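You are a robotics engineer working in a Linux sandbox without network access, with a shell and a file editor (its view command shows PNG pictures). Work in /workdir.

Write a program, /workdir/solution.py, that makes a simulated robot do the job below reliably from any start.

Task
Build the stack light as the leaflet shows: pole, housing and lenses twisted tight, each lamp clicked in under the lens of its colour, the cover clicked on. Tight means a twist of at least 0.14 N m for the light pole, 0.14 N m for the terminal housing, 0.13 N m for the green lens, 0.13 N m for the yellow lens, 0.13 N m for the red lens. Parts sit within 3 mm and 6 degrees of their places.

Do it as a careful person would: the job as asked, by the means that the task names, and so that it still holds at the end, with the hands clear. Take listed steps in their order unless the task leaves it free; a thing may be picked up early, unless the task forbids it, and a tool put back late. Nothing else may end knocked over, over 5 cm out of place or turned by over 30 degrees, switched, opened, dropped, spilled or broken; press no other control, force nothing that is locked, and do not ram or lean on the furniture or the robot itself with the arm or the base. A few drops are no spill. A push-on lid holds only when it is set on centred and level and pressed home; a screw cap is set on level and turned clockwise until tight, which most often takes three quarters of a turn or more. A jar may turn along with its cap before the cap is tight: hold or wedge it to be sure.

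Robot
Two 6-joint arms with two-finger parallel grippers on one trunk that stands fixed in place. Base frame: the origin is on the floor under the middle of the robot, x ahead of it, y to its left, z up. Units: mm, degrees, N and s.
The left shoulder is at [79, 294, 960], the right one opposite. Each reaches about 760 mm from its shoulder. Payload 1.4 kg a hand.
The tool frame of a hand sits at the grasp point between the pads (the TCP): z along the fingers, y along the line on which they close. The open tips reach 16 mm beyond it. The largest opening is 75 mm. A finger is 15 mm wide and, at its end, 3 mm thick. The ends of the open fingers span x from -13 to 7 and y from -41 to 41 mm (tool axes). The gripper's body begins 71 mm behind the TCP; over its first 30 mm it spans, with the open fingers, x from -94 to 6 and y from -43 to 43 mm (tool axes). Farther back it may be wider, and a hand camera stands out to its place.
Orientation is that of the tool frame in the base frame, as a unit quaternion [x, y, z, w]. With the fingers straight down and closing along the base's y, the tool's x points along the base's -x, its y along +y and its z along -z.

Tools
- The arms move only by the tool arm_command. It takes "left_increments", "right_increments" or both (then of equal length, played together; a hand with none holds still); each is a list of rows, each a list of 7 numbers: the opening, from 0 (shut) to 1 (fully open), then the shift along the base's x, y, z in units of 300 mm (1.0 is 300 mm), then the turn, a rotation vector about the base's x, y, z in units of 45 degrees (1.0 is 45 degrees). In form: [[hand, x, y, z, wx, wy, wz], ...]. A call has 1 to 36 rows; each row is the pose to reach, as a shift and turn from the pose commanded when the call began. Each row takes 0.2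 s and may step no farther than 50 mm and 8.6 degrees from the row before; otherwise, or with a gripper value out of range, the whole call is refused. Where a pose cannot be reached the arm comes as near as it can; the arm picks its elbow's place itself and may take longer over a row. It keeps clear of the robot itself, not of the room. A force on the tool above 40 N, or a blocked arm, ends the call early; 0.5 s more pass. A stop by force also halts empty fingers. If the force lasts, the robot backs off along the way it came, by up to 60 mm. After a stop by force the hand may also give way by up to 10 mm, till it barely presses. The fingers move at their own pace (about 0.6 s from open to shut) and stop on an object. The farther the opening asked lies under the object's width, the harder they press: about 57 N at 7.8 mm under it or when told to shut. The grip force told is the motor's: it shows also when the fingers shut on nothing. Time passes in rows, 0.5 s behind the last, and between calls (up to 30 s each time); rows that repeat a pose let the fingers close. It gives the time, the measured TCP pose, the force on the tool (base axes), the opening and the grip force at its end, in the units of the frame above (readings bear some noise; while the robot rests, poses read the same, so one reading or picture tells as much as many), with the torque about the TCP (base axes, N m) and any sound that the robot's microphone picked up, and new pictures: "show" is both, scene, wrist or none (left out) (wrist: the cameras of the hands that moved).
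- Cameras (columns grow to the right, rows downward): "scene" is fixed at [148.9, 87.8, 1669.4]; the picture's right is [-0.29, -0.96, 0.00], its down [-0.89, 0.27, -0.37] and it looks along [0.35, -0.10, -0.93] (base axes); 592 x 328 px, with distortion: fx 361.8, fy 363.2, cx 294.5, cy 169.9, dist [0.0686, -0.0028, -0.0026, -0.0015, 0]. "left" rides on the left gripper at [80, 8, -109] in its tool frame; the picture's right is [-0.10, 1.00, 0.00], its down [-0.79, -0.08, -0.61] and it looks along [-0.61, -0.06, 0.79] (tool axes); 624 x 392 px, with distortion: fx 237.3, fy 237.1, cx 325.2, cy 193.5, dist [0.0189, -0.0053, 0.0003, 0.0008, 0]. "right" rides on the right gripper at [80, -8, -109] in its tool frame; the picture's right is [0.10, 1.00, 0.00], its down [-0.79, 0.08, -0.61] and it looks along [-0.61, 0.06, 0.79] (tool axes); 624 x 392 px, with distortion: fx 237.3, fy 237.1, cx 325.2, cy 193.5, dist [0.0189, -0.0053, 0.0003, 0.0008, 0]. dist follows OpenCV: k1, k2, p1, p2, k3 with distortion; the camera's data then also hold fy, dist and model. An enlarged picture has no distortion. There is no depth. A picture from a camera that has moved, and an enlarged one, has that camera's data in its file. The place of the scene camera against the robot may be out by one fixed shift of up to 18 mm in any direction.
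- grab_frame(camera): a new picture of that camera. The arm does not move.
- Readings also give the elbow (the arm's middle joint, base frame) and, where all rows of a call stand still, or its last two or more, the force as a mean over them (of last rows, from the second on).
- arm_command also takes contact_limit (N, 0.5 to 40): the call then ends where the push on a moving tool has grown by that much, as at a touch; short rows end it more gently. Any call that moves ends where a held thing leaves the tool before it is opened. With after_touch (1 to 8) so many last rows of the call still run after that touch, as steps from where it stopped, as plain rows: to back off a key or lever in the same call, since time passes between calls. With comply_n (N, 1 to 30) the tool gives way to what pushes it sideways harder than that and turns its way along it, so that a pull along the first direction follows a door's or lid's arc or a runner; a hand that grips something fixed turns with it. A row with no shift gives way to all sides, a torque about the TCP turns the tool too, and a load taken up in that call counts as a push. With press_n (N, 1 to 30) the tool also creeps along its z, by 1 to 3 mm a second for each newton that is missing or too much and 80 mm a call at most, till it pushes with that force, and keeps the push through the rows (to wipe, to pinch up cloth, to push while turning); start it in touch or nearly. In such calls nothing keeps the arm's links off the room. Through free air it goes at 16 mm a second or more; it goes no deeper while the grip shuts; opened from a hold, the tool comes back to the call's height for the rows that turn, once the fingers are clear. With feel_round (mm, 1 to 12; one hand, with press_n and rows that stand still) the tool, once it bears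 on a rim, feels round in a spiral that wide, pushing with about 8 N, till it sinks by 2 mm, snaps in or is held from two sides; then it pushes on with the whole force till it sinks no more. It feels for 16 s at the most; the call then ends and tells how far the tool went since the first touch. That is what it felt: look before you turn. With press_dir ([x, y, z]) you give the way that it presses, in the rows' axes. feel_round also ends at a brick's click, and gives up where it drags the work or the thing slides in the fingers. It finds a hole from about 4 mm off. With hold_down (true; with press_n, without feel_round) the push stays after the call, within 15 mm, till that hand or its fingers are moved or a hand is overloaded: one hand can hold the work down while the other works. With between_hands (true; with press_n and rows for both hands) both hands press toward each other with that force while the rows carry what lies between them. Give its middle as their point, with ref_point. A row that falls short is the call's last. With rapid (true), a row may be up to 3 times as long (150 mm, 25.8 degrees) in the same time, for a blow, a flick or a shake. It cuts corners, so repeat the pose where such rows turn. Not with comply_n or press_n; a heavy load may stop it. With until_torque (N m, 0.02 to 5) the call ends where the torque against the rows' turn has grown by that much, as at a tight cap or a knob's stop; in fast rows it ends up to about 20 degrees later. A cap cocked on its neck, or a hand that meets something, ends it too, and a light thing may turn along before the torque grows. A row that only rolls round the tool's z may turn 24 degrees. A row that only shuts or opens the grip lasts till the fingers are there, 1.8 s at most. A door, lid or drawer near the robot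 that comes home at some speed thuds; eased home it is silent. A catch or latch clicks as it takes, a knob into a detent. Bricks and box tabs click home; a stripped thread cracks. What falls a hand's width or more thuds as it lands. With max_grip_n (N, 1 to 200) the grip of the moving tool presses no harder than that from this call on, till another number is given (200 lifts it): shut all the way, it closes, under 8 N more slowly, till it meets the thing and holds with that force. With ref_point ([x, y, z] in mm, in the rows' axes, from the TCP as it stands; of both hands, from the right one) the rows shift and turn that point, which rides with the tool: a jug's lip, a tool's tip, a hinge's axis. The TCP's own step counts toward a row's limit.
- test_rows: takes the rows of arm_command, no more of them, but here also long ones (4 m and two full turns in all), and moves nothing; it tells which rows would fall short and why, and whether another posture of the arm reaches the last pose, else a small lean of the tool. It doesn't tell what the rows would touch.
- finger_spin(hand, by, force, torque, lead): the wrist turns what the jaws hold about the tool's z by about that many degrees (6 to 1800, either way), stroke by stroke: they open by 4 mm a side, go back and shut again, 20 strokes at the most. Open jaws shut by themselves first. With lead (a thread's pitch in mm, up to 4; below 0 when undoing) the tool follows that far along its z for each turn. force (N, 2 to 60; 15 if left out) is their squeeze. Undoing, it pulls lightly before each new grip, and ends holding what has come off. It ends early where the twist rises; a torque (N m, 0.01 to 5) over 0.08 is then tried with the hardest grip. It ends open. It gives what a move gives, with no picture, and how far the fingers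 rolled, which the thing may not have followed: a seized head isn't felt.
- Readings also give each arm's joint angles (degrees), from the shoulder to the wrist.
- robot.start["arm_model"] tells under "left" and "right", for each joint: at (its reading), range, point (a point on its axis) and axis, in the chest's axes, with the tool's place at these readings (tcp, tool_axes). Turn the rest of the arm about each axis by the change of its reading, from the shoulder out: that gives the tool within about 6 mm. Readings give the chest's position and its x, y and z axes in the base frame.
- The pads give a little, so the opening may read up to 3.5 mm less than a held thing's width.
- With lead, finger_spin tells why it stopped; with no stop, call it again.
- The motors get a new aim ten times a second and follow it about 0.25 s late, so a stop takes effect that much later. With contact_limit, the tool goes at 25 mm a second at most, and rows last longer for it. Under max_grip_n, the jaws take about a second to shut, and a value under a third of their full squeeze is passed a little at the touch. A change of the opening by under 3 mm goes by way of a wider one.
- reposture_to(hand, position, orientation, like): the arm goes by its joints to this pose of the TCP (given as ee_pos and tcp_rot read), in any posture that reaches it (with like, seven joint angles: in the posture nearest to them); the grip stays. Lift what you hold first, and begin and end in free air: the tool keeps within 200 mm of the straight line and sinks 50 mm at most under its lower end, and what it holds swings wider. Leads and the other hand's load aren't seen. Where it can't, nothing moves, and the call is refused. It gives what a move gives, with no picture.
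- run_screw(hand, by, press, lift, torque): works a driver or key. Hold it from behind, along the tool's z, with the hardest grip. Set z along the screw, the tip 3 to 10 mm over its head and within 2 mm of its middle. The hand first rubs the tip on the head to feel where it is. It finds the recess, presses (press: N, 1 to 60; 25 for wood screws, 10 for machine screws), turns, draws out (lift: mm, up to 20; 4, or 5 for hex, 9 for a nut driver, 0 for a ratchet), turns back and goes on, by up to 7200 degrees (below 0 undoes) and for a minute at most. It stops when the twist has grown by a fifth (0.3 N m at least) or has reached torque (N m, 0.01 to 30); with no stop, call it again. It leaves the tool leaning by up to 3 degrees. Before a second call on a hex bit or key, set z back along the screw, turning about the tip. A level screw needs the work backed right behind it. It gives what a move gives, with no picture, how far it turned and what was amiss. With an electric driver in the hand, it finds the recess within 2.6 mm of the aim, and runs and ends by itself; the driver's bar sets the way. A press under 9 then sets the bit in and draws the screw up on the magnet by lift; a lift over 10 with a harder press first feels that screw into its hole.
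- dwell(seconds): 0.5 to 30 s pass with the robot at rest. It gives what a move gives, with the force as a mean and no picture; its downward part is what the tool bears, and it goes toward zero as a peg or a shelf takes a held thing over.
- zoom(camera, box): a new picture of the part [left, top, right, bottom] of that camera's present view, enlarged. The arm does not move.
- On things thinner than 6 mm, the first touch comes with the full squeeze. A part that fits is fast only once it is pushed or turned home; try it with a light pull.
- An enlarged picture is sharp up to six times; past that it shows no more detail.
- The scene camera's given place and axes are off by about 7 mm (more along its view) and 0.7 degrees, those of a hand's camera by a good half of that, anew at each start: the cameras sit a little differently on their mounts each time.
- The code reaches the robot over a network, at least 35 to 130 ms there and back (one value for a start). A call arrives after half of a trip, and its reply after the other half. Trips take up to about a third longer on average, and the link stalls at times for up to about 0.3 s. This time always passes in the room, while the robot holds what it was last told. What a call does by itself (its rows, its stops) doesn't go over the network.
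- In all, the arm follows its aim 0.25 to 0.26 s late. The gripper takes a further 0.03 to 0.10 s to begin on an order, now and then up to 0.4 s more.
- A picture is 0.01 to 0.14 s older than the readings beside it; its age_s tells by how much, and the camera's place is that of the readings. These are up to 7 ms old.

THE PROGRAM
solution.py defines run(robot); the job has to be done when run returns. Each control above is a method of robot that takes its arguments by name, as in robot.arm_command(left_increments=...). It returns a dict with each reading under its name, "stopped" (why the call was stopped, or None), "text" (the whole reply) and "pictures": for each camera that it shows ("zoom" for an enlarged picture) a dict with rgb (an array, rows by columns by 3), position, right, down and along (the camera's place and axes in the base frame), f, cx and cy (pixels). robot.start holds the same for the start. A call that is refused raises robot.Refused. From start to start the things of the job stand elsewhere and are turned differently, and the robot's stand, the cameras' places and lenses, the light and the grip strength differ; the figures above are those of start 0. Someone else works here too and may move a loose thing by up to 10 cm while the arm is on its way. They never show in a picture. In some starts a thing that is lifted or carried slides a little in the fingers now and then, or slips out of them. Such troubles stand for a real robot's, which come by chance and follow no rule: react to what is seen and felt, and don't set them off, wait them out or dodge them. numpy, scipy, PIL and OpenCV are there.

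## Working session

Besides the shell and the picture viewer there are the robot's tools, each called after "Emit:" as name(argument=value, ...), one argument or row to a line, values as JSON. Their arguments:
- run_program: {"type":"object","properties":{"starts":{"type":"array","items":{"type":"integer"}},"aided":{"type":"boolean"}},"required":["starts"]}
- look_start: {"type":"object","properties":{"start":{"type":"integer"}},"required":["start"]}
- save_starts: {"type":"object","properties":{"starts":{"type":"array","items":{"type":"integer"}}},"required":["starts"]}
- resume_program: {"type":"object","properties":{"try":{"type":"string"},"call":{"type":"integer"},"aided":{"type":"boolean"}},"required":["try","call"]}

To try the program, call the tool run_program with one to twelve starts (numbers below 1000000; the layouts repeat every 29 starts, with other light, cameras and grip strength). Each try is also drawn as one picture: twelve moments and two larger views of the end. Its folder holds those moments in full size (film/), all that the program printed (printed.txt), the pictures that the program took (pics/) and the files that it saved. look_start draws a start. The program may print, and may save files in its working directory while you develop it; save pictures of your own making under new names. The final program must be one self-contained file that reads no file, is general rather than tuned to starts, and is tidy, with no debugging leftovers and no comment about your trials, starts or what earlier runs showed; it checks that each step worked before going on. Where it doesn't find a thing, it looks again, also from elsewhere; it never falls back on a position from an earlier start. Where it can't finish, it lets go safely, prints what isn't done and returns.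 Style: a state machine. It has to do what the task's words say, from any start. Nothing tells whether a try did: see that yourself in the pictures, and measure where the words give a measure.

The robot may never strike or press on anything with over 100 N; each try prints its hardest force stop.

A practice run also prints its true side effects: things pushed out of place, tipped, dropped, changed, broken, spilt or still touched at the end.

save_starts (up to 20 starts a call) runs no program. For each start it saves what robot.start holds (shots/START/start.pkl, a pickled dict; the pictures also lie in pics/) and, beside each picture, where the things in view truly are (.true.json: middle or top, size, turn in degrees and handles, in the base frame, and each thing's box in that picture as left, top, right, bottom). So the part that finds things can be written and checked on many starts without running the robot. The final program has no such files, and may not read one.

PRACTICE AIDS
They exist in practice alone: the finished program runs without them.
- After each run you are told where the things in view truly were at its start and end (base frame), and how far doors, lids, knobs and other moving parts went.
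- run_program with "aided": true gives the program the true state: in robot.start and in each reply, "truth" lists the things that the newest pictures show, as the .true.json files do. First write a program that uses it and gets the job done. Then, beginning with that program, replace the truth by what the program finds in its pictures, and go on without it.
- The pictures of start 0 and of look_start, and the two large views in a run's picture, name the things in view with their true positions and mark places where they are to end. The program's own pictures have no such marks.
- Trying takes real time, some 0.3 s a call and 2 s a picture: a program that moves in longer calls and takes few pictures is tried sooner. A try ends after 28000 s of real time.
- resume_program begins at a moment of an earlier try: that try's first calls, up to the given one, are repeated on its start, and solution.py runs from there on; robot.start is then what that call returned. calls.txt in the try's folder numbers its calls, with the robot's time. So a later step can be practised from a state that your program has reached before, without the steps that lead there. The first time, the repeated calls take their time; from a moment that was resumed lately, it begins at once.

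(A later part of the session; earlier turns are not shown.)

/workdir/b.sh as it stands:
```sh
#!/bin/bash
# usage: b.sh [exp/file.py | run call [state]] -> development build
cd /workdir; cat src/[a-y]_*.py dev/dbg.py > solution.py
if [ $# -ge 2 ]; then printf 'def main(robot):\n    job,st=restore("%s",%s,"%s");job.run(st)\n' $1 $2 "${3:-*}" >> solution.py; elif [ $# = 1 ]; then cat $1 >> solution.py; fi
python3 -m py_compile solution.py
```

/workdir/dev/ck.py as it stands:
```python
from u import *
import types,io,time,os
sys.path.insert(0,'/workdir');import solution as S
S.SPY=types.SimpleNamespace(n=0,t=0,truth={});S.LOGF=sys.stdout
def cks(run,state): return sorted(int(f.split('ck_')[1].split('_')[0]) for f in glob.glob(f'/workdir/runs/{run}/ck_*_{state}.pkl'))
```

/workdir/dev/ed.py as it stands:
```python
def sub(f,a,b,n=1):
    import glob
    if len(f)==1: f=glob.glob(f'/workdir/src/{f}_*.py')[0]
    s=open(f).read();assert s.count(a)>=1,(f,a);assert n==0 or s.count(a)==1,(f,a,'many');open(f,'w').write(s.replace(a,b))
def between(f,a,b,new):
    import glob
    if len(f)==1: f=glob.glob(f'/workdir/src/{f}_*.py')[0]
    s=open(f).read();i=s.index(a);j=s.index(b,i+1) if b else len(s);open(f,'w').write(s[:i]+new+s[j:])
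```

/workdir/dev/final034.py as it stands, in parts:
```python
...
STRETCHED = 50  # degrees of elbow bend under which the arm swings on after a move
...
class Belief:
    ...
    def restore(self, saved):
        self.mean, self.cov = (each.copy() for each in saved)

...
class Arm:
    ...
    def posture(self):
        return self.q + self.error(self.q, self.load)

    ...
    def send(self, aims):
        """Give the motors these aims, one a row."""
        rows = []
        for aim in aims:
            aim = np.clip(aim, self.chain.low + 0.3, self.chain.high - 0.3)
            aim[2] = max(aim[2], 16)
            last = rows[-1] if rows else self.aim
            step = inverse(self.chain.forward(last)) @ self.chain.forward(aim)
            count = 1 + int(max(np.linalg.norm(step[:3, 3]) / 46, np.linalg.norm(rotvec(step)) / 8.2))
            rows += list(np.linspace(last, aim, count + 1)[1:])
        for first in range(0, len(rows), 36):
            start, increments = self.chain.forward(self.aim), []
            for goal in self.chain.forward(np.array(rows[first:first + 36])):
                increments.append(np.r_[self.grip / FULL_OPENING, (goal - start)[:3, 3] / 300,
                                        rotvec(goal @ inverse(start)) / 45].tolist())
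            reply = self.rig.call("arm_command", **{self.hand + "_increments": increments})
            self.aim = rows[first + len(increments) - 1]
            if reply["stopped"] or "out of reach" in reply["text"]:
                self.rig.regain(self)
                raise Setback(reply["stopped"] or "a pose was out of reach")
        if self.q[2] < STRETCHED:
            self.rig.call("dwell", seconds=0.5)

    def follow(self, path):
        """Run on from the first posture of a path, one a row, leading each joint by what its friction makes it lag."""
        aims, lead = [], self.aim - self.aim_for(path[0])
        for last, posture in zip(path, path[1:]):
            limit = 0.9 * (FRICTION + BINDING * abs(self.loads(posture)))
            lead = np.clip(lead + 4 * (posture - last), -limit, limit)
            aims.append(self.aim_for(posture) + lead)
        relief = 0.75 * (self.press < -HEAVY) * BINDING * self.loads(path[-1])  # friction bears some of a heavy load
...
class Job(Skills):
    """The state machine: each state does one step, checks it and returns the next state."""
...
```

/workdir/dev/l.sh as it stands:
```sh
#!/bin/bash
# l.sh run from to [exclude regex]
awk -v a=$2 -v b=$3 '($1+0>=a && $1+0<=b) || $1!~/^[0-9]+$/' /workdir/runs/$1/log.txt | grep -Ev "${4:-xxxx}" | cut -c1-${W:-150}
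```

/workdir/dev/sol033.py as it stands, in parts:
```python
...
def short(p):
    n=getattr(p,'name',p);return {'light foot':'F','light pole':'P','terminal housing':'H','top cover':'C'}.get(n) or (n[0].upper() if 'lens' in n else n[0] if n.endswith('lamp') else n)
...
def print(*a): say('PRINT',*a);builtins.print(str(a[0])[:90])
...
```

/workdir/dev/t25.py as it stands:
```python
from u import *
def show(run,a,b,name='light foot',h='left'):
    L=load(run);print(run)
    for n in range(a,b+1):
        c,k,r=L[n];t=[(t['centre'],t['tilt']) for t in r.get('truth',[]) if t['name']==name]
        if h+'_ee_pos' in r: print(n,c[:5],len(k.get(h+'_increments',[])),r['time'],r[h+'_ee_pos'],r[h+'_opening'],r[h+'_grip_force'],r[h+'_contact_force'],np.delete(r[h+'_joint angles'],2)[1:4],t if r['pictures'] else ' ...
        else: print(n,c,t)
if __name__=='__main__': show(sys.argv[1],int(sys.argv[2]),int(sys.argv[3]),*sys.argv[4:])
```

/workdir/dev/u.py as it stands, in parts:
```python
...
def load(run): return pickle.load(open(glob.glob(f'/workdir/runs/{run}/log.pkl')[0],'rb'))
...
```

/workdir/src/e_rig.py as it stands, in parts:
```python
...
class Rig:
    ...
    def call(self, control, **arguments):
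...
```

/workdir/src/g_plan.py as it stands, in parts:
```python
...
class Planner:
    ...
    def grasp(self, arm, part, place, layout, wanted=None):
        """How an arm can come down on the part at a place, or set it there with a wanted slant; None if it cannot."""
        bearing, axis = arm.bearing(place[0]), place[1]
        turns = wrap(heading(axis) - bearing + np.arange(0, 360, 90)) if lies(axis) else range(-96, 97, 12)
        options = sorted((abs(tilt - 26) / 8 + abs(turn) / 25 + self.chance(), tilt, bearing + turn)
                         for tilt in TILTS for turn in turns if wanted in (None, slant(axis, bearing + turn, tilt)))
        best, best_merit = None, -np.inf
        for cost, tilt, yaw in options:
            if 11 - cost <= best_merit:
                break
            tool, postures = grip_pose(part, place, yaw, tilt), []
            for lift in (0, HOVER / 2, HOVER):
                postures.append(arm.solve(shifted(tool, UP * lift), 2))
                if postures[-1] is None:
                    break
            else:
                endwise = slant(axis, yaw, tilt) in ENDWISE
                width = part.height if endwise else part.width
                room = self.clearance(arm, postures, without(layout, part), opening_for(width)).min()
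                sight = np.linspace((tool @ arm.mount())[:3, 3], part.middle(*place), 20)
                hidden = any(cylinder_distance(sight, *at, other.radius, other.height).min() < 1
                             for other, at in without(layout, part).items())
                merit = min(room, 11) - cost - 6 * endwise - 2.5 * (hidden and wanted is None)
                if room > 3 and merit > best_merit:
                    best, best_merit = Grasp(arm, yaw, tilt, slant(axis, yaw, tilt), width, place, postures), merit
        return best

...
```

```bash
cd /workdir/dev; cat > t39.py <<'E'
from u import *
R=[]
for d in sorted(glob.glob('/workdir/runs/02[89]_*')+glob.glob('/workdir/runs/03[0235]*')):
    run=d.split('/')[-1];L=load(run)
    for n in L:
        if L[n][0]=='dwell' and L[n-1][0]=='arm_command':
            h=list(L[n-1][1])[0][:-11];a,b=(np.array(L[k][2][h+'_joint angles']) for k in(n-1,n));R.append((b[3],abs(a-b).max(),run[9:]))
for lo in range(14,50,3):
    x=[r for r in R if lo<=r[0]<lo+3]
    if x: print(lo,len(x),np.percentile([r[1] for r in x],[50,90,100]).round(1),sorted({r[2] for r in x if r[1]>.5}))
E
python3 t39.py; python3 t25.py 035_start1019 400 416 "green lens" right | grep -E 'arm_c|dwell' | cut -c1-130 | sed -n '2,3p;8,12p'; python3 t25.py 035_start1019 475 482 "green lens" right | grep -E 'arm_c|dwell' | cut -c1-130
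```

```text
14 3 [0.2 0.4 0.5] []
17 12 [0.6 2.  2.1] ['1019', '240', '252', '255', '259']
20 20 [0.1 0.4 0.7] ['234', '240']
23 29 [0.1 1.2 2.3] ['1019', '219', '221', '245', '251', '259']
26 39 [0.1 0.4 0.5] []
29 33 [0.1 0.4 0.9] ['214', '224', '240']
32 62 [0.1 0.5 1. ] ['222', '224', '259']
35 123 [0.1 0.1 0.8] ['222', '245', '252']
38 182 [0.1 0.1 0.8] ['230', '252']
41 149 [0.  0.1 0.7] ['202', '219', '251']
44 221 [0.  0.1 1.2] ['1019']
47 213 [0.  0.1 0.3] []
401 arm_c 25 853.3 [677.3, -83.8, 811.9] 75.1 0.1 [2.9, 1.1, -0.4] [78.1 24.3 36.9]  
402 dwell 0 854.5 [681.5, -81.9, 818.0] 75.1 0.1 [3.5, 1.6, -0.2] [78.2 23.2 36.5]  
413 arm_c 0 874.6 [555.3, -120.5, 860.2] 75.1 0.0 [0.1, -0.4, -0.2] [53.4 54.1 51.9]  
414 arm_c 11 877.4 [680.9, -86.7, 811.4] 75.1 0.1 [2.5, 0.4, -1.4] [81.6 17.  40.4]  
415 dwell 0 878.5 [683.6, -86.0, 817.3] 75.1 0.2 [2.1, 0.3, -1.0] [81.2 17.1 39.8]  
475 arm_c 21 1015.2 [690.5, -86.2, 839.7] 75.1 0.0 [-1.1, 0.6, -1.4] [66.5 48.2 13.9]  
476 dwell 0 1016.3 [690.6, -86.3, 839.9] 75.1 0.0 [-2.0, -0.3, -0.8] [66.5 48.2 13.9]  
479 arm_c 8 1019.1 [686.8, -84.5, 802.1] 75.1 0.0 [2.6, 0.7, -0.5] [68.6 53.1  6.5]  
481 arm_c 8 1021.9 [685.4, -84.6, 766.6] 75.1 0.1 [-0.3, 0.2, -0.1] [72.5 53.6  2.5]  
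```

```bash
cd /workdir/dev; cat > t40.py <<'E'
from ck import *
for d in sorted(glob.glob('/workdir/runs/02[89]_*')+glob.glob('/workdir/runs/03[0235]*')):
    run=d.split('/')[-1];L=load(run);sts=[(int(l.split()[0]),l.split()[3]) for l in open(d+'/log.txt') if ' STATE ' in l];low={}
    for n in L:
        if L[n][0]=='dwell' and L[n-1][0]=='arm_command':
            h=list(L[n-1][1])[0][:-11];q=L[n][2][h+'_joint angles'][3]
            if q<35: k=([s for s in sts if s[0]<n][-1],h);low[k]=min(low.get(k,99),q)
    out=[]
    for ((n,s),h),q in low.items():
        t=S.restore(run,n,s)[0].transfer;g=t.pick if s=='pick' else t.drop
        out.append(f"{s} {S.short(t.part)} {'' if g.arm.hand==h else 'OTHER '}t{g.tilt} plan{min(p[2] for p in g.postures):.0f} q{q:.0f};")
    if out: print(run[9:],*out)
E
cd ..; ./b.sh; cd dev; timeout 550 python3 t40.py | cut -c1-200; cp final034.py ../solution.py
```

```text
201 pick r t33 plan30 q28; pick R t33 plan35 q34;
203 pick g t33 plan24 q24;
204 pick G t25 plan30 q28; pick R t33 plan24 q20;
205 pick G t59 plan24 q22;
207 pick G t25 plan29 q27;
208 pick g t41 plan30 q28;
210 pick H t41 plan27 q22;
211 pick g t41 plan30 q30; pick y t33 plan23 q20;
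213 pick P t33 plan25 q24;
214 pick G t54 plan28 q27;
217 pick G t33 plan38 q35;
220 search F t25 plan139 q26;
221 pick F t25 plan26 q25; pick g t33 plan24 q18;
222 pick F t25 plan26 q21;
223 pick F t25 plan32 q28; set_on G OTHER t25 plan103 q34; set_on y OTHER t33 plan105 q32; set_on Y OTHER t25 plan93 q32; set_on C OTHER t25 plan72 q33;
219 pick G t59 plan27 q26;
222 pick F t25 plan27 q21;
224 pick F t48 plan37 q30;
225 pick g t54 plan34 q33;
226 set_on r OTHER t25 plan91 q32; set_on R OTHER t25 plan89 q26;
227 pick g t33 plan36 q34; pick y t25 plan28 q27;
228 set_on H OTHER t25 plan117 q28; pick G t41 plan36 q33; pick y t41 plan33 q29; pick R t33 plan34 q28;
229 pick y t48 plan34 q32;
230 set_on g OTHER t25 plan123 q31; pick G t41 plan25 q27; set_on G OTHER t41 plan139 q29; set_on r OTHER t25 plan102 q28; set_on R OTHER t25 plan101 q18; set_on C OTHER t25 plan92 q21;
232 pick g t33 plan25 q20;
248 pick G t59 plan27 q27;
234 pick G t59 plan24 q21;
236 pick G t25 plan29 q26;
237 pick H t0 plan34 q34; pick g t41 plan30 q30;
239 pick H t41 plan28 q22;
240 pick g t41 plan30 q30; pick y t33 plan23 q18;
251 pick F t25 plan27 q24;
253 pick F t48 plan37 q33;
259 set_on g OTHER t25 plan124 q27; pick G t41 plan24 q25; set_on r OTHER t25 plan103 q19;
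242 pick P t33 plan25 q16;
243 pick G t54 plan28 q26;
245 pick y t41 plan22 q24; pick r t25 plan27 q25;
250 pick F t25 plan27 q27; pick g t33 plan25 q21;
252 pick y t41 plan23 q20; set_on r OTHER t41 plan108 q18;
254 pick g t54 plan34 q32;
255 set_on g OTHER t25 plan113 q19; set_on G OTHER t25 plan112 q23; set_on r OTHER t25 plan92 q27;
1019 pick G t48 plan28 q23; pick G t48 plan24 q17; pick G t48 plan25 q16; search G t48 plan87 q16; pick G t48 plan23 q17;
```

```bash
cd /workdir/dev; python3 - <<'E'
from ed import *
sub('c','''        if self.q[2] < STRETCHED:
            self.rig.call("dwell", seconds=0.5)
''','''        if self.q[2] < STRETCHED:
            self.come_to_rest()

    def come_to_rest(self):
        for _ in range(6):
            before = self.q
            self.rig.call("dwell", seconds=0.5)
            if abs(self.q - before).max() < 0.15:
                break
''')
sub('g','''                merit = min(room, 11) - cost - 6 * endwise - 2.5 * (hidden and wanted is None)
''','''                stretch = max(0.8 * STRETCHED - min(posture[2] for posture in postures), 0)
                merit = min(room, 11) - cost - stretch / 5 - 6 * endwise - 2.5 * (hidden and wanted is None)
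''')
E
cd ..; cat > exp/upto.py <<'E'
def main(robot):
    old=Job.set_on
    def set_on(self):
        return None if self.part.name=='green lens' else old(self)
    Job.set_on=set_on
    job,st=restore("035_start1019",399,"plan");job.run(st)
E
./b.sh exp/upto.py; cd dev; (timeout 570 python3 t23.py 032 035 > /tmp/a.txt 2>&1 &) ; timeout 570 python3 t23.py 033 030_start22[5-9] 030_start23 > /tmp/b.txt 2>&1; sleep 3; cat /tmp/a.txt /tmp/b.txt | sed -E 's/\([lr]0,(210|180)\)//g; s/start//' | cut -c1-120
```

```text
233 [285. 120.] 4s Fl25v Pl48v Pl25 Hl25 gl16 Gr25v Gl25 yr48v yl25 Yl25 rl25 Rl33 Cl25
234 [405. 345.] 3s Fl25v Pl25 Hl25 gl25 Gr59v Gl25 yr33v yl25 Yl25 rr25v rl25 Rl41 Cl33
235 [330.  90.] 8s Fl48v Pl25 Hl25 gr25 Gl33 yl25 Yl25 rr25v rl25 Rl16 Cl33
236 [315. 150.] 3s Fl25v Pl25 Hl25 gl25 Gl64v Gl25 yl33 Yl25 rl25 Rl25 Cl33
237 [360. 195.] 4s Fl25v Pl33 Hl0 gr25v gl25 Gl25 yl25 Yr25v Yl25 rl33 Rl25 Cl25
238 [285. 120.] 4s Fl25v Pl25 Hl25 gl25 Gl25 yl25 Yl25 rl25 Rr25v Rl25 Cl25
239 [300. -60.] 5s Fr25v Pr25 Hl33 gr25 Gr25 yr25 Yl41 rr25 Rl33 Cr25
240 [390. 210.] 3s Hl25v Fl25v Pl25 Hl25 gr48v gl25 Gl25 yl41 Yl25 rl48v rl25 Rr25v Rl25 Cl25
241 [323. 138.] 2s Pl25 Hl25 gl41 Gl25 yl41 Yl25 rr25v rl25 Rr54v Rl25 Cl33
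251 [300. 120.] 2s Fl33v Pl25 Hl25 gl25 Gr25v Gl25 yl33 Yl25 rl33 Rl25 Cl25
253 [330. 300.] 5s Fr48v Pl25 Hl25 gl25 Gl25 yl25 Yl25 rl-8v rl25 Rl33 Cl25
259 [345. 375.] 6s Fl48v Pl25 Hl25 gl25 Gr25v Gl25 yr25v yl25 Yl25 rl25 Rl33 Cr0v Cl25
1019 [315. 150.] 3s Fl25v Pl25 Hl25 gl25 Gr54v Gl25 yl33 Yl25 rl25 Rl25 Cl33
225 [298.  70.] 5s Pl25 Hl25 gl54v gl25 Gr41 yl25 Yl25 rl33 Rl25 Cl25
226 [390. 360.] 4s Fl41v Pl25 Hl25 gl25 Gr48v Gl25 yl25 Yl25 rl25 Rl25 Cl25
227 [345. 225.] 3s Fl25v Pl25 Hl25 gl33 Gl33 yl33 Yl25 rl25 Rl41 Cl16
228 [390. 375.] 5s Fl25v Pl33 Hl25 gl25 Gl48v Gl25 yr33v yl25 Yl25 rl33 Rl41 Cl25
229 [300. 120.] 6s Fl25v Pl41 Hl25 gl25 Gl33 yr48v yl25 Yl25 rl25 Rl48v Rl25 Cl25
230 [345. 375.] 6s Fl48v Pl25 Hl25 gl25 Gr25v Gl25 yr25v yl25 Yl25 rl25 Rl25 Cr0v Cl25
231 [315.  90.] 6s Fl25v Pl25 Hl25 gl25 Gr25 yl25 Yr16 rr54v rl25 Rl48v Rl25 Cl33
232 [334. 153.] 3s Pl25 Hl25 gl41 Gr33v Gl25 yl25 Yl25 rl33 Rl25 Cl25
242 [315. 150.] 6s Fl25v Pl41 Hl25 gl25 Gl25 yl25 Yl-8v Yl25 rr41v rl25 Rr41v Rl25 Cl25
243 [375. 195.] 4s Fl25v Pl41 Hl25 gl41 Gr59v Gl25 yr25v yl25 Yr41 rl25 Rl25 Cl25
244 [345. 300.] 3s Fl25v Pl25 Hl25 gl25 Gr41v Gl25 yr25v yl25 Yl25 rl25 Rl41 Cl25
245 [330. 105.] 4s Gl25v Fl25v Pl25 Hl25 gl25 Gl25 yr25 Yl25 rr33v rl25 Rl41 Cl25
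246 [ 345. -285.] 3s Fr25v Pr25 Hr25 gr25 Gr33 yr25 Yl25v Yr25 rr25 Rr25 Cl33v Cr25
247 [330. -90.] 4s Fr25v Pr25 Hl25 gr25 Gr25 yr41 Yr25 rr25 Rr41 Cr33
249 [300. 135.] 6s Fl25v Pl33 Hl25 gr25v gl25 Gl41 yl16 Yl16 rl25 Rl25 Cl25
250 [315. -75.] 7s Fr33v Pr25 Hr25 gr41 Gr25 yr25 Yr25 rl41 Rr25 Cr33
252 [420. 315.] 5s Fl25v Pl25 Hl25 gr41v gl25 Gr25v Gl25 yr33v yl25 Yl25 rl41 Rl54v Rl25 Cl33
254 [298.  70.] 4s Pl25 Hl25 gl54v gl25 Gr41 yl25 Yl25 rl33 Rl25 Cl25
255 [390. 360.] 4s Fl41v Pl25 Hl25 gl25 Gr48v Gl25 yl25 Yl25 rl25 Rl25 Cl25
267 [285. 120.] 4s Fl25v Pl25 Hl25 gl25 Gl25 yl25 Yl25 rl25 Rr25v Rl25 Cl25
```

Emit:
resume_program(
  try="035_start1019",
  call=399,
  aided=true,
)

```text
start 1019: the program ran to its end; ended at 974 s after 56 calls; force stops 0; side effects: light green is still touched; picture: runs/036_start1019/film.png
truly, at the start (base frame, mm): light foot middle [462.0, 109.0, 754.0], turned -137.0 degrees; light pole middle [394.0, 249.0, 769.0], turned 77.0 degrees; terminal housing middle [344.0, 51.0, 760.0], turned -155.0 degrees; green lamp insert middle [345.0, -31.0, 757.0], turned 46.0 degrees; green lens middle [684.0, -82.0, 766.0], turned 14.0 degrees; yellow lamp insert middle [594.0, 34.0, 757.0], turned -104.0 degrees; yellow lens middle [555.0, 178.0, 766.0], turned 35.0 degrees; red lamp insert middle [304.0, -40.0, 757.0], turned -149.0 degrees; red lens middle [416.0, -6.0, 766.0], turned 52.0 degrees; top cover middle [634.0, 90.0, 747.0], turned 150.0 degrees; guard post middle [222.0, 319.0, 755.0], turned -45.0 degrees; guard post middle [169.0, 363.0, 755.0], turned -45.0 degrees; lamp holder middle [488.0, -113.0, 747.0], turned -45.0 degrees; guard post middle [117.0, 407.0, 755.0], turned -45.0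 degrees; stack light leaflet middle [731.0, 269.0, 873.0], turned -39.0 degrees
truly, at the end (base frame, mm): light foot middle [312.0, 153.0, 754.0], turned -174.0 degrees; light pole middle [312.0, 153.0, 790.0], turned 24.0 degrees; terminal housing middle [312.0, 153.0, 830.0], turned 162.0 degrees; green lamp insert middle [312.0, 153.0, 858.0], turned 44.0 degrees; green lens middle [417.0, -130.0, 836.0], turned -39.0 degrees; yellow lamp insert middle [594.0, 34.0, 757.0], turned -104.0 degrees; yellow lens middle [555.0, 178.0, 766.0], turned 35.0 degrees; red lamp insert middle [304.0, -40.0, 757.0], turned -149.0 degrees; red lens middle [416.0, -6.0, 766.0], turned 52.0 degrees; top cover middle [634.0, 90.0, 747.0], turned 150.0 degrees; lamp holder middle [488.0, -113.0, 747.0], turned -45.0 degrees
```

```bash
cd /workdir/dev; W=115 ./l.sh 036_start1019 399 445 'STATE (plan|fetch|recover)|refit' | head -24; python3 t25.py 036_start1019 400 430 "green lens" right | grep -E 'arm_c|dwell' | sed -E 's/ 7[45]\.[0-9] .*\] \[/ [/' | head -24; cd ..; ./b.sh; cp solution.py dev/sol037.py
```

```text
399 843s STATE pick G G right t54>54 [ 420. -135.  740.    0.    0.    1.] F5 P5 H4 g5 G6 y6 Y5 r5 R5 C5
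403 854s obs right x1.0 G0.99
404 854s obs right x2.0 G0.96
404 854s pickmiss [-2.47  1.8  79.55]
407 858s obs right x2.4 G0.94
407 858s pickmiss [ 0.51  2.12 44.7 ]
411 867s settle r [ 0.06 -0.52  0.38 -0.25 -0.2  -0.06] [0.48 1.49 3.89] 2.0 [14.58  6.29  1.35] 0.0
413 872s settle r [-0.03  0.08 -1.28 -0.07 -0.06 -0.01] [4.99 2.03 8.21] 2.0 [14.64  6.32  1.36] 0.0
415 878s settle r [-0.02  0.28  0.32 -0.16  0.02  0.09] [-1.58 -1.   -5.03] 2.0 [14.57  6.26  1.33] 0.0
417 884s settle r [-0.02 -0.39  0.83 -0.33  0.11  0.09] [-0.97 -0.99 -0.31] 2.0 [14.56  6.27  1.34] 0.0
418 884s obs right x2.7 G0.93
418 884s pickmiss [-0.18 -1.16 -0.  ]
420 887s clasp 48.9 50.1
422 890s STATE set_down G  F5 P4 H4 g4 G9 y6 Y5 r5 R6 C5
424 897s obs right x1.0 G0.96
425 897s obs right x2.6 G0.94
425 897s inhand [23.    0.12 24.6  -0.81 -0.   -0.59]
427 900s obs right x1.0 G0.98 R0.82
428 904s settle r [ 0.04 -0.24  0.07  0.11  0.02 -0.11] [-0.19  0.14  1.5 ] 3 [10.7   4.05 -0.3 ] -0.7
433 913s obs right x1.8 G0.91
433 913s STATE pick G G left t33>33 None F4 P4 H4 g4 G7 y6 Y4 r4 R5 C5
436 923s obs left x1.0 G0.93 y0.93 Y0.89 R0.95 C1.00
437 923s obs left x2.3 G0.77
437 923s obs left x2.3 G0.79
400 arm_c 0 847.5 [235.6, 7.3, 897.9] [ -0.4 129.2  14.8]  
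401 arm_c 22 852.6 [684.5, -81.0, 842.9] [69.4 39.2 24.5]  
402 dwell 0 853.7 [684.5, -80.9, 843.0] [69.4 39.2 24.5]  
405 arm_c 8 856.5 [687.8, -81.2, 808.2] [73.4 39.  21. ]  
406 dwell 0 857.6 [687.7, -81.1, 808.3] [73.4 39.  21. ]  
408 arm_c 9 860.4 [685.5, -82.9, 761.1] [77.7 40.8 15.5]  
409 dwell 0 861.5 [685.7, -82.8, 761.3] [77.7 40.7 15.6]  
410 arm_c 19 865.9 [688.0, -81.3, 767.5] [77.  41.4 14.7]  
411 dwell 0 867.0 [688.1, -81.3, 767.6] [77.  41.4 14.7]  
412 arm_c 19 871.4 [692.1, -81.2, 771.4] [77.6 39.6 15.1]  
413 dwell 0 872.5 [692.0, -81.3, 771.2] [77.6 39.7 15.1]  
414 arm_c 19 877.0 [685.4, -84.2, 758.4] [77.8 41.4 14.8]  
415 dwell 0 878.1 [685.5, -84.1, 758.6] [77.8 41.3 14.9]  
416 arm_c 19 882.5 [686.6, -83.9, 763.5] [77.1 41.8 14.6]  
417 dwell 0 883.6 [686.6, -83.9, 763.6] [77.1 41.8 14.6]  
419 arm_c 4 885.5 [686.7, -83.0, 763.4] 48.9 50.8 [-1.4, -0.5, -0.5] [77.3 41.4 14.8]  
420 dwell 0 886.6 [686.7, -83.0, 763.5] 48.9 50.7 [-0.8, -0.7, 0.9] [77.3 41.4 14.8]  
421 arm_c 10 889.3 [690.1, -82.7, 839.3] 48.9 51.4 [0.7, 0.1, -0.4] [70.7 37.8 23.8]  
422 dwell 0 890.4 [690.0, -82.5, 839.3] 48.9 50.9 [-0.5, 0.4, -0.3] [70.8 37.8 23.8]  
423 arm_c 30 897.1 [420.1, -135.8, 847.3] 48.9 50.7 [-0.8, -1.0, -1.0] [43.  85.5 69.2]  
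426 arm_c 10 900.3 [420.6, -133.5, 790.0] 48.9 51.2 [-0.8, -0.6, -0.4] [49.8 87.8 60.2]  
428 arm_c 15 904.2 [420.8, -132.9, 786.8] 48.9 50.9 [-0.4, -1.5, -0.5] [49.9 88.4 59.1]  
429 arm_c 11 907.0 [421.7, -131.9, 777.2] 48.9 50.6 [-1.2, -1.3, -0.1] [51.2 88.5 57.5]  
430 arm_c 3 908.2 [421.7, -132.0, 777.3] 48.9 50.7 [1.2, 1.3, -1.3] [51.2 88.5 57.5]  
```

Emit:
run_program(
  starts=[1022,1023,1024,1025,1026,1027,1028,1029,1030,1031,1032,1033],
)

```text
start 1022: the program ran to its end; ended at 1652 s after 782 calls; force stops 0; side effects: none; picture: runs/037_start1022/film.png
truly, at the start (base frame, mm): light foot middle [571.0, -124.0, 754.0], turned 39.0 degrees; light pole middle [438.0, 93.0, 769.0], turned 31.0 degrees; terminal housing middle [455.0, 229.0, 760.0], turned -125.0 degrees; green lamp insert middle [479.0, -12.0, 757.0], turned 8.0 degrees; green lens middle [365.0, 47.0, 766.0], turned -84.0 degrees; yellow lamp insert middle [452.0, -229.0, 757.0], turned 97.0 degrees; yellow lens middle [564.0, 144.0, 766.0], turned 173.0 degrees; red lamp insert middle [387.0, 114.0, 757.0], turned 129.0 degrees; red lens middle [622.0, 82.0, 766.0], turned 63.0 degrees; top cover middle [268.0, 212.0, 747.0], turned 150.0 degrees; lamp holder middle [417.0, -113.0, 747.0], turned -45.0 degrees; guard post middle [151.0, 319.0, 755.0], turned -45.0 degrees; guard post middle [99.0, 363.0, 755.0], turned -45.0 degrees; stack light leaflet middle [608.0, 328.0, 873.0], turned -42.0 degrees
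truly, at the end (base frame, mm): light foot middle [294.0, -59.0, 754.0], turned -35.0 degrees; light pole middle [294.0, -59.0, 790.0], turned -70.0 degrees; terminal housing middle [294.0, -59.0, 830.0], turned 121.0 degrees; green lens middle [294.0, -59.0, 871.0], turned 95.0 degrees; yellow lens middle [294.0, -59.0, 917.0], turned -19.0 degrees; red lens middle [294.0, -59.0, 963.0], turned -88.0 degrees; top cover middle [294.0, -59.0, 991.0], turned 129.0 degrees; stack light leaflet middle [608.0, 328.0, 873.0], turned -42.0 degrees; guard post middle [151.0, 319.0, 755.0], turned -45.0 degrees; guard post middle [99.0, 363.0, 755.0], turned -45.0 degrees; lamp holder middle [417.0, -113.0, 747.0], turned -45.0 degrees
twist (light pole): the green lens is gone from its place
The stack light is built.

start 1023: the program ran to its end; ended at 1564 s after 789 calls; force stops 0; side effects: none; picture: runs/037_start1023/film.png
truly, at the start (base frame, mm): light foot middle [482.0, 233.0, 754.0], turned -40.0 degrees; light pole middle [319.0, 107.0, 769.0], turned 45.0 degrees; terminal housing middle [380.0, 135.0, 760.0], turned 148.0 degrees; green lamp insert middle [715.0, -256.0, 757.0], turned 150.0 degrees; green lens middle [415.0, -77.0, 766.0], turned -48.0 degrees; yellow lamp insert middle [607.0, 31.0, 757.0], turned 114.0 degrees; yellow lens middle [467.0, 64.0, 766.0], turned 162.0 degrees; red lamp insert middle [677.0, 67.0, 757.0], turned 81.0 degrees; top cover middle [557.0, 163.0, 747.0], turned 123.0 degrees; guard post middle [292.0, 248.0, 755.0], turned -45.0 degrees; guard post middle [240.0, 292.0, 755.0], turned -45.0 degrees; guard post middle [188.0, 336.0, 755.0], turned -45.0 degrees; lamp holder middle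 [559.0, -184.0, 747.0], turned -45.0 degrees
truly, at the end (base frame, mm): light foot middle [413.0, 239.0, 754.0], turned -148.0 degrees; light pole middle [413.0, 239.0, 790.0], turned -60.0 degrees; terminal housing middle [413.0, 239.0, 830.0], turned 71.0 degrees; green lens middle [413.0, 239.0, 871.0], turned -175.0 degrees; yellow lens middle [413.0, 239.0, 917.0], turned 43.0 degrees; red lens middle [413.0, 239.0, 963.0], turned -47.0 degrees; top cover middle [413.0, 239.0, 991.0], turned 117.0 degrees; guard post middle [292.0, 248.0, 755.0], turned -45.0 degrees; lamp holder middle [559.0, -184.0, 747.0], turned -45.0 degrees; bench guard leaflet middle [250.0, 731.0, 873.0], turned -45.0 degrees; guard foot middle [60.0, 541.0, 753.0], turned -45.0 degrees
The stack light is built.

start 1024: the program ran to its end; ended at 1470 s after 727 calls; force stops 0; side effects: none; picture: runs/037_start1024/film.png
truly, at the start (base frame, mm): light foot middle [321.0, 136.0, 754.0], turned -28.0 degrees; light pole middle [414.0, 68.0, 769.0], turned 36.0 degrees; terminal housing middle [366.0, -34.0, 760.0], turned 145.0 degrees; green lamp insert middle [421.0, -199.0, 757.0], turned 71.0 degrees; green lens middle [453.0, -4.0, 766.0], turned 24.0 degrees; yellow lamp insert middle [515.0, -117.0, 757.0], turned 145.0 degrees; yellow lens middle [473.0, 104.0, 766.0], turned 114.0 degrees; red lamp insert middle [559.0, -119.0, 757.0], turned 132.0 degrees; red lens middle [696.0, -51.0, 766.0], turned 97.0 degrees; top cover middle [569.0, 46.0, 747.0], turned 114.0 degrees; guard post middle [222.0, 249.0, 755.0], turned -45.0 degrees; guard post middle [169.0, 292.0, 755.0], turned -45.0 degrees; guard post middle [117.0, 336.0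, 755.0], turned -45.0 degrees; stack light leaflet middle [716.0, 166.0, 873.0], turned -44.0 degrees; lamp holder middle [488.0, -184.0, 747.0], turned -45.0 degrees
truly, at the end (base frame, mm): light foot middle [317.0, 137.0, 754.0], turned -154.0 degrees; terminal housing middle [317.0, 137.0, 830.0], turned 38.0 degrees; green lens middle [317.0, 137.0, 871.0], turned -135.0 degrees; yellow lens middle [317.0, 137.0, 917.0], turned -20.0 degrees; red lens middle [317.0, 137.0, 963.0], turned -42.0 degrees; top cover middle [317.0, 137.0, 991.0], turned 108.0 degrees; guard post middle [222.0, 249.0, 755.0], turned -45.0 degrees; guard post middle [169.0, 292.0, 755.0], turned -45.0 degrees; guard post middle [117.0, 336.0, 755.0], turned -45.0 degrees; lamp holder middle [488.0, -184.0, 747.0], turned -45.0 degrees; bench guard leaflet middle [180.0, 731.0, 873.0], turned -45.0 degrees
The stack light is built.

start 1025: the program ran to its end; ended at 1431 s after 722 calls; force stops 0; side effects: none; picture: runs/037_start1025/film.png
truly, at the start (base frame, mm): light foot middle [482.0, -27.0, 754.0], turned 52.0 degrees; light pole middle [620.0, 30.0, 769.0], turned 176.0 degrees; terminal housing middle [446.0, 218.0, 760.0], turned 177.0 degrees; green lamp insert middle [352.0, 36.0, 757.0], turned 122.0 degrees; green lens middle [366.0, -60.0, 766.0], turned -89.0 degrees; yellow lamp insert middle [412.0, 98.0, 757.0], turned -66.0 degrees; yellow lens middle [220.0, 7.0, 766.0], turned 78.0 degrees; red lamp insert middle [673.0, -215.0, 757.0], turned 2.0 degrees; red lens middle [656.0, -125.0, 766.0], turned -60.0 degrees; top cover middle [539.0, 95.0, 747.0], turned 101.0 degrees; guard post middle [222.0, 249.0,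 755.0], turned -45.0 degrees; guard post middle [169.0, 292.0, 755.0], turned -45.0 degrees; lamp holder middle [488.0, -184.0, 747.0], turned -45.0 degrees; guard post middle [117.0, 336.0, 755.0], turned -45.0 degrees
truly, at the end (base frame, mm): light foot middle [314.0, 145.0, 754.0], turned -63.0 degrees; light pole middle [314.0, 145.0, 790.0], turned 38.0 degrees; terminal housing middle [314.0, 145.0, 830.0], turned 67.0 degrees; green lens middle [314.0, 145.0, 871.0], turned 127.0 degrees; yellow lens middle [314.0, 145.0, 917.0], turned -126.0 degrees; red lens middle [314.0, 145.0, 963.0], turned -146.0 degrees; top cover middle [314.0, 145.0, 991.0], turned 93.0 degrees; guard post middle [222.0, 249.0, 755.0], turned -45.0 degrees; guard post middle [169.0, 292.0, 755.0], turned -45.0 degrees; guard post middle [117.0, 336.0, 755.0], turned -45.0 degrees; lamp holder middle [488.0, -184.0, 747.0], turned -45.0 degrees
The stack light is built.

start 1026: the program ran to its end; ended at 1439 s after 740 calls; force stops 0; side effects: none; picture: runs/037_start1026/film.png
truly, at the start (base frame, mm): light foot middle [445.0, -4.0, 754.0], turned -144.0 degrees; light pole middle [286.0, -112.0, 769.0], turned 138.0 degrees; terminal housing middle [422.0, 119.0, 760.0], turned 70.0 degrees; green lamp insert middle [613.0, -6.0, 757.0], turned -128.0 degrees; green lens middle [746.0, -255.0, 766.0], turned -101.0 degrees; yellow lamp insert middle [588.0, -318.0, 757.0], turned -159.0 degrees; yellow lens middle [659.0, -85.0, 766.0], turned 179.0 degrees; red lamp insert middle [511.0, 50.0, 757.0], turned 176.0 degrees; red lens middle [331.0, -66.0, 766.0], turned -129.0 degrees; top cover middle [299.0, 69.0, 747.0], turned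 -70.0 degrees; guard post middle [257.0, 213.0, 755.0], turned -45.0 degrees; guard post middle [205.0, 257.0, 755.0], turned -45.0 degrees; lamp holder middle [523.0, -219.0, 747.0], turned -45.0 degrees; stack light leaflet middle [674.0, 256.0, 873.0], turned -41.0 degrees
truly, at the end (base frame, mm): light foot middle [371.0, 193.0, 754.0], turned 137.0 degrees; light pole middle [371.0, 193.0, 790.0], turned 153.0 degrees; terminal housing middle [371.0, 193.0, 830.0], turned -18.0 degrees; green lens middle [371.0, 193.0, 871.0], turned 169.0 degrees; yellow lens middle [371.0, 193.0, 917.0], turned 76.0 degrees; red lens middle [371.0, 193.0, 963.0], turned 150.0 degrees; top cover middle [371.0, 193.0, 991.0], turned -34.0 degrees; lamp holder middle [523.0, -219.0, 747.0], turned -45.0 degrees; bench guard leaflet middle [215.0, 696.0, 873.0], turned -45.0 degrees; stack light leaflet middle [674.0, 256.0, 873.0], turned -41.0 degrees
The stack light is built.

start 1027: the program ran to its end; ended at 1516 s after 755 calls; force stops 0; side effects: none; picture: runs/037_start1027/film.png
truly, at the start (base frame, mm): light foot middle [512.0, 51.0, 754.0], turned -173.0 degrees; light pole middle [355.0, -70.0, 769.0], turned -132.0 degrees; terminal housing middle [409.0, 182.0, 760.0], turned 180.0 degrees; green lamp insert middle [477.0, 158.0, 757.0], turned -125.0 degrees; green lens middle [667.0, -75.0, 766.0], turned 147.0 degrees; yellow lamp insert middle [627.0, -188.0, 757.0], turned -111.0 degrees; yellow lens middle [459.0, 260.0, 766.0], turned 65.0 degrees; red lamp insert middle [489.0, 200.0, 757.0], turned 82.0 degrees; red lens middle [651.0, 104.0, 766.0], turned 72.0 degrees; top cover middle [336.0, 73.0, 747.0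], turned -42.0 degrees; guard post middle [222.0, 319.0, 755.0], turned -45.0 degrees; guard post middle [169.0, 363.0, 755.0], turned -45.0 degrees; lamp holder middle [488.0, -113.0, 747.0], turned -45.0 degrees; stack light leaflet middle [721.0, 271.0, 873.0], turned -43.0 degrees
truly, at the end (base frame, mm): light foot middle [338.0, 296.0, 754.0], turned 77.0 degrees; light pole middle [338.0, 296.0, 790.0], turned 142.0 degrees; terminal housing middle [338.0, 296.0, 830.0], turned 76.0 degrees; green lens middle [338.0, 296.0, 871.0], turned 4.0 degrees; yellow lens middle [338.0, 296.0, 917.0], turned -92.0 degrees; red lens middle [338.0, 296.0, 963.0], turned -23.0 degrees; top cover middle [338.0, 296.0, 991.0], turned -2.0 degrees; guard post middle [222.0, 319.0, 755.0], turned -45.0 degrees; lamp holder middle [488.0, -113.0, 747.0], turned -45.0 degrees
The stack light is built.

start 1028: the program ran to its end; ended at 1694 s after 840 calls; force stops 0; side effects: none; picture: runs/037_start1028/film.png
truly, at the start (base frame, mm): light foot middle [515.0, 75.0, 754.0], turned 98.0 degrees; light pole middle [278.0, -68.0, 769.0], turned -95.0 degrees; terminal housing middle [400.0, -28.0, 760.0], turned -57.0 degrees; green lamp insert middle [468.0, -54.0, 757.0], turned 15.0 degrees; green lens middle [332.0, 138.0, 766.0], turned 178.0 degrees; yellow lamp insert middle [531.0, -133.0, 757.0], turned 47.0 degrees; yellow lens middle [443.0, 179.0, 766.0], turned -176.0 degrees; red lamp insert middle [639.0, -169.0, 757.0], turned -49.0 degrees; red lens middle [559.0, -78.0, 766.0], turned -29.0 degrees; top cover middle [384.0, 306.0, 747.0], turned 136.0 degrees; guard post middle [222.0, 249.0, 755.0], turned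 -45.0 degrees; guard post middle [169.0, 292.0, 755.0], turned -45.0 degrees; guard post middle [117.0, 336.0, 755.0], turned -45.0 degrees; stack light leaflet middle [693.0, 242.0, 873.0], turned -49.0 degrees; lamp holder middle [488.0, -184.0, 747.0], turned -45.0 degrees
truly, at the end (base frame, mm): light foot middle [316.0, 130.0, 754.0], turned -13.0 degrees; terminal housing middle [316.0, 130.0, 830.0], turned -139.0 degrees; green lens middle [316.0, 130.0, 871.0], turned 12.0 degrees; yellow lens middle [316.0, 130.0, 917.0], turned 30.0 degrees; red lens middle [316.0, 130.0, 963.0], turned -140.0 degrees; top cover middle [316.0, 130.0, 991.0], turned 102.0 degrees; guard post middle [222.0, 249.0, 755.0], turned -45.0 degrees; guard post middle [169.0, 292.0, 755.0], turned -45.0 degrees; guard post middle [117.0, 336.0, 755.0], turned -45.0 degrees; lamp holder middle [488.0, -184.0, 747.0], turned -45.0 degrees
The stack light is built.

start 1029: the program ran to its end; ended at 1548 s after 763 calls; force stops 0; side effects: none; picture: runs/037_start1029/film.png
truly, at the start (base frame, mm): light foot middle [479.0, -92.0, 754.0], turned 30.0 degrees; light pole middle [457.0, 73.0, 769.0], turned 93.0 degrees; terminal housing middle [329.0, 182.0, 760.0], turned 160.0 degrees; green lamp insert middle [530.0, -6.0, 757.0], turned 80.0 degrees; green lens middle [606.0, -3.0, 766.0], turned 156.0 degrees; yellow lamp insert middle [347.0, -24.0, 757.0], turned 105.0 degrees; yellow lens middle [544.0, 187.0, 766.0], turned -131.0 degrees; red lamp insert middle [369.0, 26.0, 757.0], turned -179.0 degrees; red lens middle [482.0, -259.0, 766.0], turned -84.0 degrees; top cover middle [631.0, 116.0, 747.0], turned -86.0 degrees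; lamp holder middle [365.0, -125.0, 747.0], turned -90.0 degrees; guard post middle [482.0, 369.0, 755.0], turned -90.0 degrees; guard post middle [476.0, 437.0, 755.0], turned -90.0 degrees; guard post middle [470.0, 505.0, 755.0], turned -90.0 degrees
truly, at the end (base frame, mm): light foot middle [359.0, -284.0, 754.0], turned -92.0 degrees; light pole middle [359.0, -284.0, 790.0], turned -46.0 degrees; terminal housing middle [359.0, -284.0, 830.0], turned 12.0 degrees; green lens middle [359.0, -284.0, 871.0], turned -34.0 degrees; yellow lens middle [359.0, -284.0, 917.0], turned 34.0 degrees; red lens middle [359.0, -284.0, 963.0], turned 167.0 degrees; top cover middle [359.0, -284.0, 991.0], turned -154.0 degrees; guard post middle [482.0, 369.0, 755.0], turned -90.0 degrees; guard post middle [476.0, 437.0, 755.0], turned -90.0 degrees; guard post middle [470.0, 505.0, 755.0], turned -90.0 degrees; lamp holder middle [365.0, -125.0, 747.0], turned -90.0 degrees; cross rail middle [330.0, 660.0, 755.0], turned -91.0 degrees
The stack light is built.

start 1030: the program ran to its end; ended at 1479 s after 705 calls; force stops 0; side effects: none; picture: runs/037_start1030/film.png
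truly, at the start (base frame, mm): light foot middle [506.0, -36.0, 754.0], turned -96.0 degrees; light pole middle [393.0, 126.0, 769.0], turned -140.0 degrees; terminal housing middle [476.0, 248.0, 760.0], turned -57.0 degrees; green lamp insert middle [428.0, -110.0, 757.0], turned -74.0 degrees; green lens middle [463.0, -261.0, 766.0], turned -48.0 degrees; yellow lamp insert middle [686.0, -291.0, 757.0], turned 172.0 degrees; yellow lens middle [373.0, 7.0, 766.0], turned -128.0 degrees; red lamp insert middle [323.0, 127.0, 757.0], turned -140.0 degrees; red lens middle [668.0, -186.0, 766.0], turned 18.0 degrees; top cover middle [430.0, 174.0, 747.0], turned 61.0 degrees; guard post middle [257.0, 213.0, 755.0], turned -45.0 degrees; guard post middle [205.0, 257.0, 755.0], turned -45.0 degrees; guard post middle [152.0, 301.0, 755.0], turned -45.0 degrees; lamp holder middle [523.0, -219.0, 747.0], turned -45.0 degrees
truly, at the end (base frame, mm): light foot middle [333.0, -93.0, 754.0], turned 164.0 degrees; light pole middle [333.0, -93.0, 790.0], turned 99.0 degrees; terminal housing middle [333.0, -93.0, 830.0], turned 161.0 degrees; green lens middle [333.0, -93.0, 871.0], turned -179.0 degrees; yellow lens middle [333.0, -93.0, 917.0], turned 97.0 degrees; red lens middle [333.0, -93.0, 963.0], turned -59.0 degrees; top cover middle [333.0, -93.0, 991.0], turned 47.0 degrees; guard post middle [205.0, 257.0, 755.0], turned -45.0 degrees; guard post middle [257.0, 213.0, 755.0], turned -45.0 degrees; guard post middle [152.0, 301.0, 755.0], turned -45.0 degrees; lamp holder middle [523.0, -219.0, 747.0], turned -45.0 degrees; bench guard leaflet middle [215.0, 696.0, 873.0], turned -45.0 degrees
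The stack light is built.

start 1031: the program ran to its end; ended at 1521 s after 767 calls; force stops 0; side effects: none; picture: runs/037_start1031/film.png
truly, at the start (base frame, mm): light foot middle [420.0, 27.0, 754.0], turned 124.0 degrees; light pole middle [221.0, 76.0, 769.0], turned 171.0 degrees; terminal housing middle [502.0, 96.0, 760.0], turned 63.0 degrees; green lamp insert middle [405.0, -119.0, 757.0], turned 158.0 degrees; green lens middle [751.0, -116.0, 766.0], turned 32.0 degrees; yellow lamp insert middle [592.0, -123.0, 757.0], turned 76.0 degrees; yellow lens middle [315.0, -82.0, 766.0], turned -13.0 degrees; red lamp insert middle [636.0, -110.0, 757.0], turned 33.0 degrees; red lens middle [550.0, -7.0, 766.0], turned -77.0 degrees; top cover middle [314.0, 151.0, 747.0], turned -86.0 degrees; guard post middle [222.0, 249.0, 755.0], turned -45.0 degrees; guard post middle [169.0, 292.0, 755.0], turned -45.0 degrees; guard post middle [117.0, 336.0, 755.0], turned -45.0 degrees; lamp holder middle [488.0, -184.0, 747.0], turned -45.0 degrees; stack light leaflet middle [695.0, 212.0, 873.0], turned -52.0 degrees
truly, at the end (base frame, mm): light foot middle [357.0, 249.0, 754.0], turned 48.0 degrees; light pole middle [357.0, 249.0, 790.0], turned 75.0 degrees; terminal housing middle [357.0, 249.0, 830.0], turned -15.0 degrees; green lens middle [357.0, 249.0, 871.0], turned -101.0 degrees; yellow lens middle [357.0, 249.0, 917.0], turned -105.0 degrees; red lens middle [357.0, 249.0, 963.0], turned -168.0 degrees; top cover middle [357.0, 249.0, 991.0], turned -54.0 degrees; guard post middle [222.0, 249.0, 755.0], turned -45.0 degrees; guard post middle [169.0, 292.0, 755.0], turned -45.0 degrees; guard post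 middle [117.0, 336.0, 755.0], turned -45.0 degrees; lamp holder middle [488.0, -184.0, 747.0], turned -45.0 degrees
The stack light is built.

start 1032: the program ran to its end; ended at 1546 s after 751 calls; force stops 0; side effects: none; picture: runs/037_start1032/film.png
truly, at the start (base frame, mm): light foot middle [534.0, 46.0, 754.0], turned 135.0 degrees; light pole middle [604.0, 92.0, 769.0], turned -50.0 degrees; terminal housing middle [480.0, 191.0, 760.0], turned -52.0 degrees; green lamp insert middle [446.0, -117.0, 757.0], turned -10.0 degrees; green lens middle [617.0, -8.0, 766.0], turned -37.0 degrees; yellow lamp insert middle [308.0, 45.0, 757.0], turned -94.0 degrees; yellow lens middle [382.0, 174.0, 766.0], turned 87.0 degrees; red lamp insert middle [479.0, 102.0, 757.0], turned -68.0 degrees; red lens middle [570.0, 176.0, 766.0], turned 54.0 degrees; top cover middle [339.0, 328.0, 747.0], turned 152.0 degrees; guard post middle [152.0, 442.0, 755.0], turned -45.0 degrees; guard post middle [205.0, 398.0, 755.0], turned -45.0 degrees; guard post middle [257.0, 355.0, 755.0], turned -45.0 degrees; lamp holder middle [523.0, -78.0, 747.0], turned -45.0 degrees; guard foot middle [25.0, 647.0, 753.0], turned -45.0 degrees; bench guard leaflet middle [215.0, 837.0, 873.0], turned -45.0 degrees
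truly, at the end (base frame, mm): light foot middle [288.0, 127.0, 754.0], turned 10.0 degrees; light pole middle [288.0, 127.0, 790.0], turned 160.0 degrees; terminal housing middle [288.0, 127.0, 830.0], turned -167.0 degrees; green lens middle [288.0, 127.0, 871.0], turned 149.0 degrees; yellow lens middle [288.0, 127.0, 917.0], turned -76.0 degrees; red lens middle [288.0, 127.0, 963.0], turned -83.0 degrees; top cover middle [288.0, 127.0, 991.0], turned 109.0 degrees; guard post middle [205.0, 398.0, 755.0], turned -45.0 degrees; guard post middle [152.0, 442.0, 755.0], turned -45.0 degrees; stack light leaflet middle [695.0, 344.0, 873.0], turned -34.0 degrees
pick (light pole): stopped in row 10 (left hand): the held thing left the tool; the comman
The stack light is built.

start 1033: the program ran to its end; ended at 1454 s after 709 calls; force stops 0; side effects: none; picture: runs/037_start1033/film.png
truly, at the start (base frame, mm): light foot middle [472.0, 106.0, 754.0], turned -8.0 degrees; light pole middle [375.0, -152.0, 769.0], turned -82.0 degrees; terminal housing middle [292.0, 61.0, 760.0], turned -130.0 degrees; green lamp insert middle [606.0, -17.0, 757.0], turned -11.0 degrees; green lens middle [401.0, 8.0, 766.0], turned -136.0 degrees; yellow lamp insert middle [542.0, -105.0, 757.0], turned 35.0 degrees; yellow lens middle [456.0, -63.0, 766.0], turned -131.0 degrees; red lamp insert middle [637.0, 7.0, 757.0], turned 19.0 degrees; red lens middle [530.0, 1.0, 766.0], turned 49.0 degrees; top cover middle [387.0, 200.0, 747.0], turned -160.0 degrees; stack light leaflet middle [543.0, 304.0, 873.0], turned -47.0 degrees; guard post middle [186.0, 284.0, 755.0], turned -45.0 degrees; lamp holder middle [453.0, -149.0, 747.0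], turned -45.0 degrees
truly, at the end (base frame, mm): light foot middle [303.0, -68.0, 754.0], turned -97.0 degrees; light pole middle [303.0, -68.0, 790.0], turned -163.0 degrees; terminal housing middle [303.0, -68.0, 830.0], turned 124.0 degrees; green lens middle [303.0, -68.0, 871.0], turned 38.0 degrees; yellow lens middle [303.0, -68.0, 917.0], turned 102.0 degrees; red lens middle [303.0, -68.0, 963.0], turned -55.0 degrees; top cover middle [303.0, -68.0, 991.0], turned -173.0 degrees; stack light leaflet middle [543.0, 304.0, 873.0], turned -47.0 degrees; guard post middle [186.0, 284.0, 755.0], turned -45.0 degrees; lamp holder middle [453.0, -149.0, 747.0], turned -45.0 degrees
The stack light is built.
```

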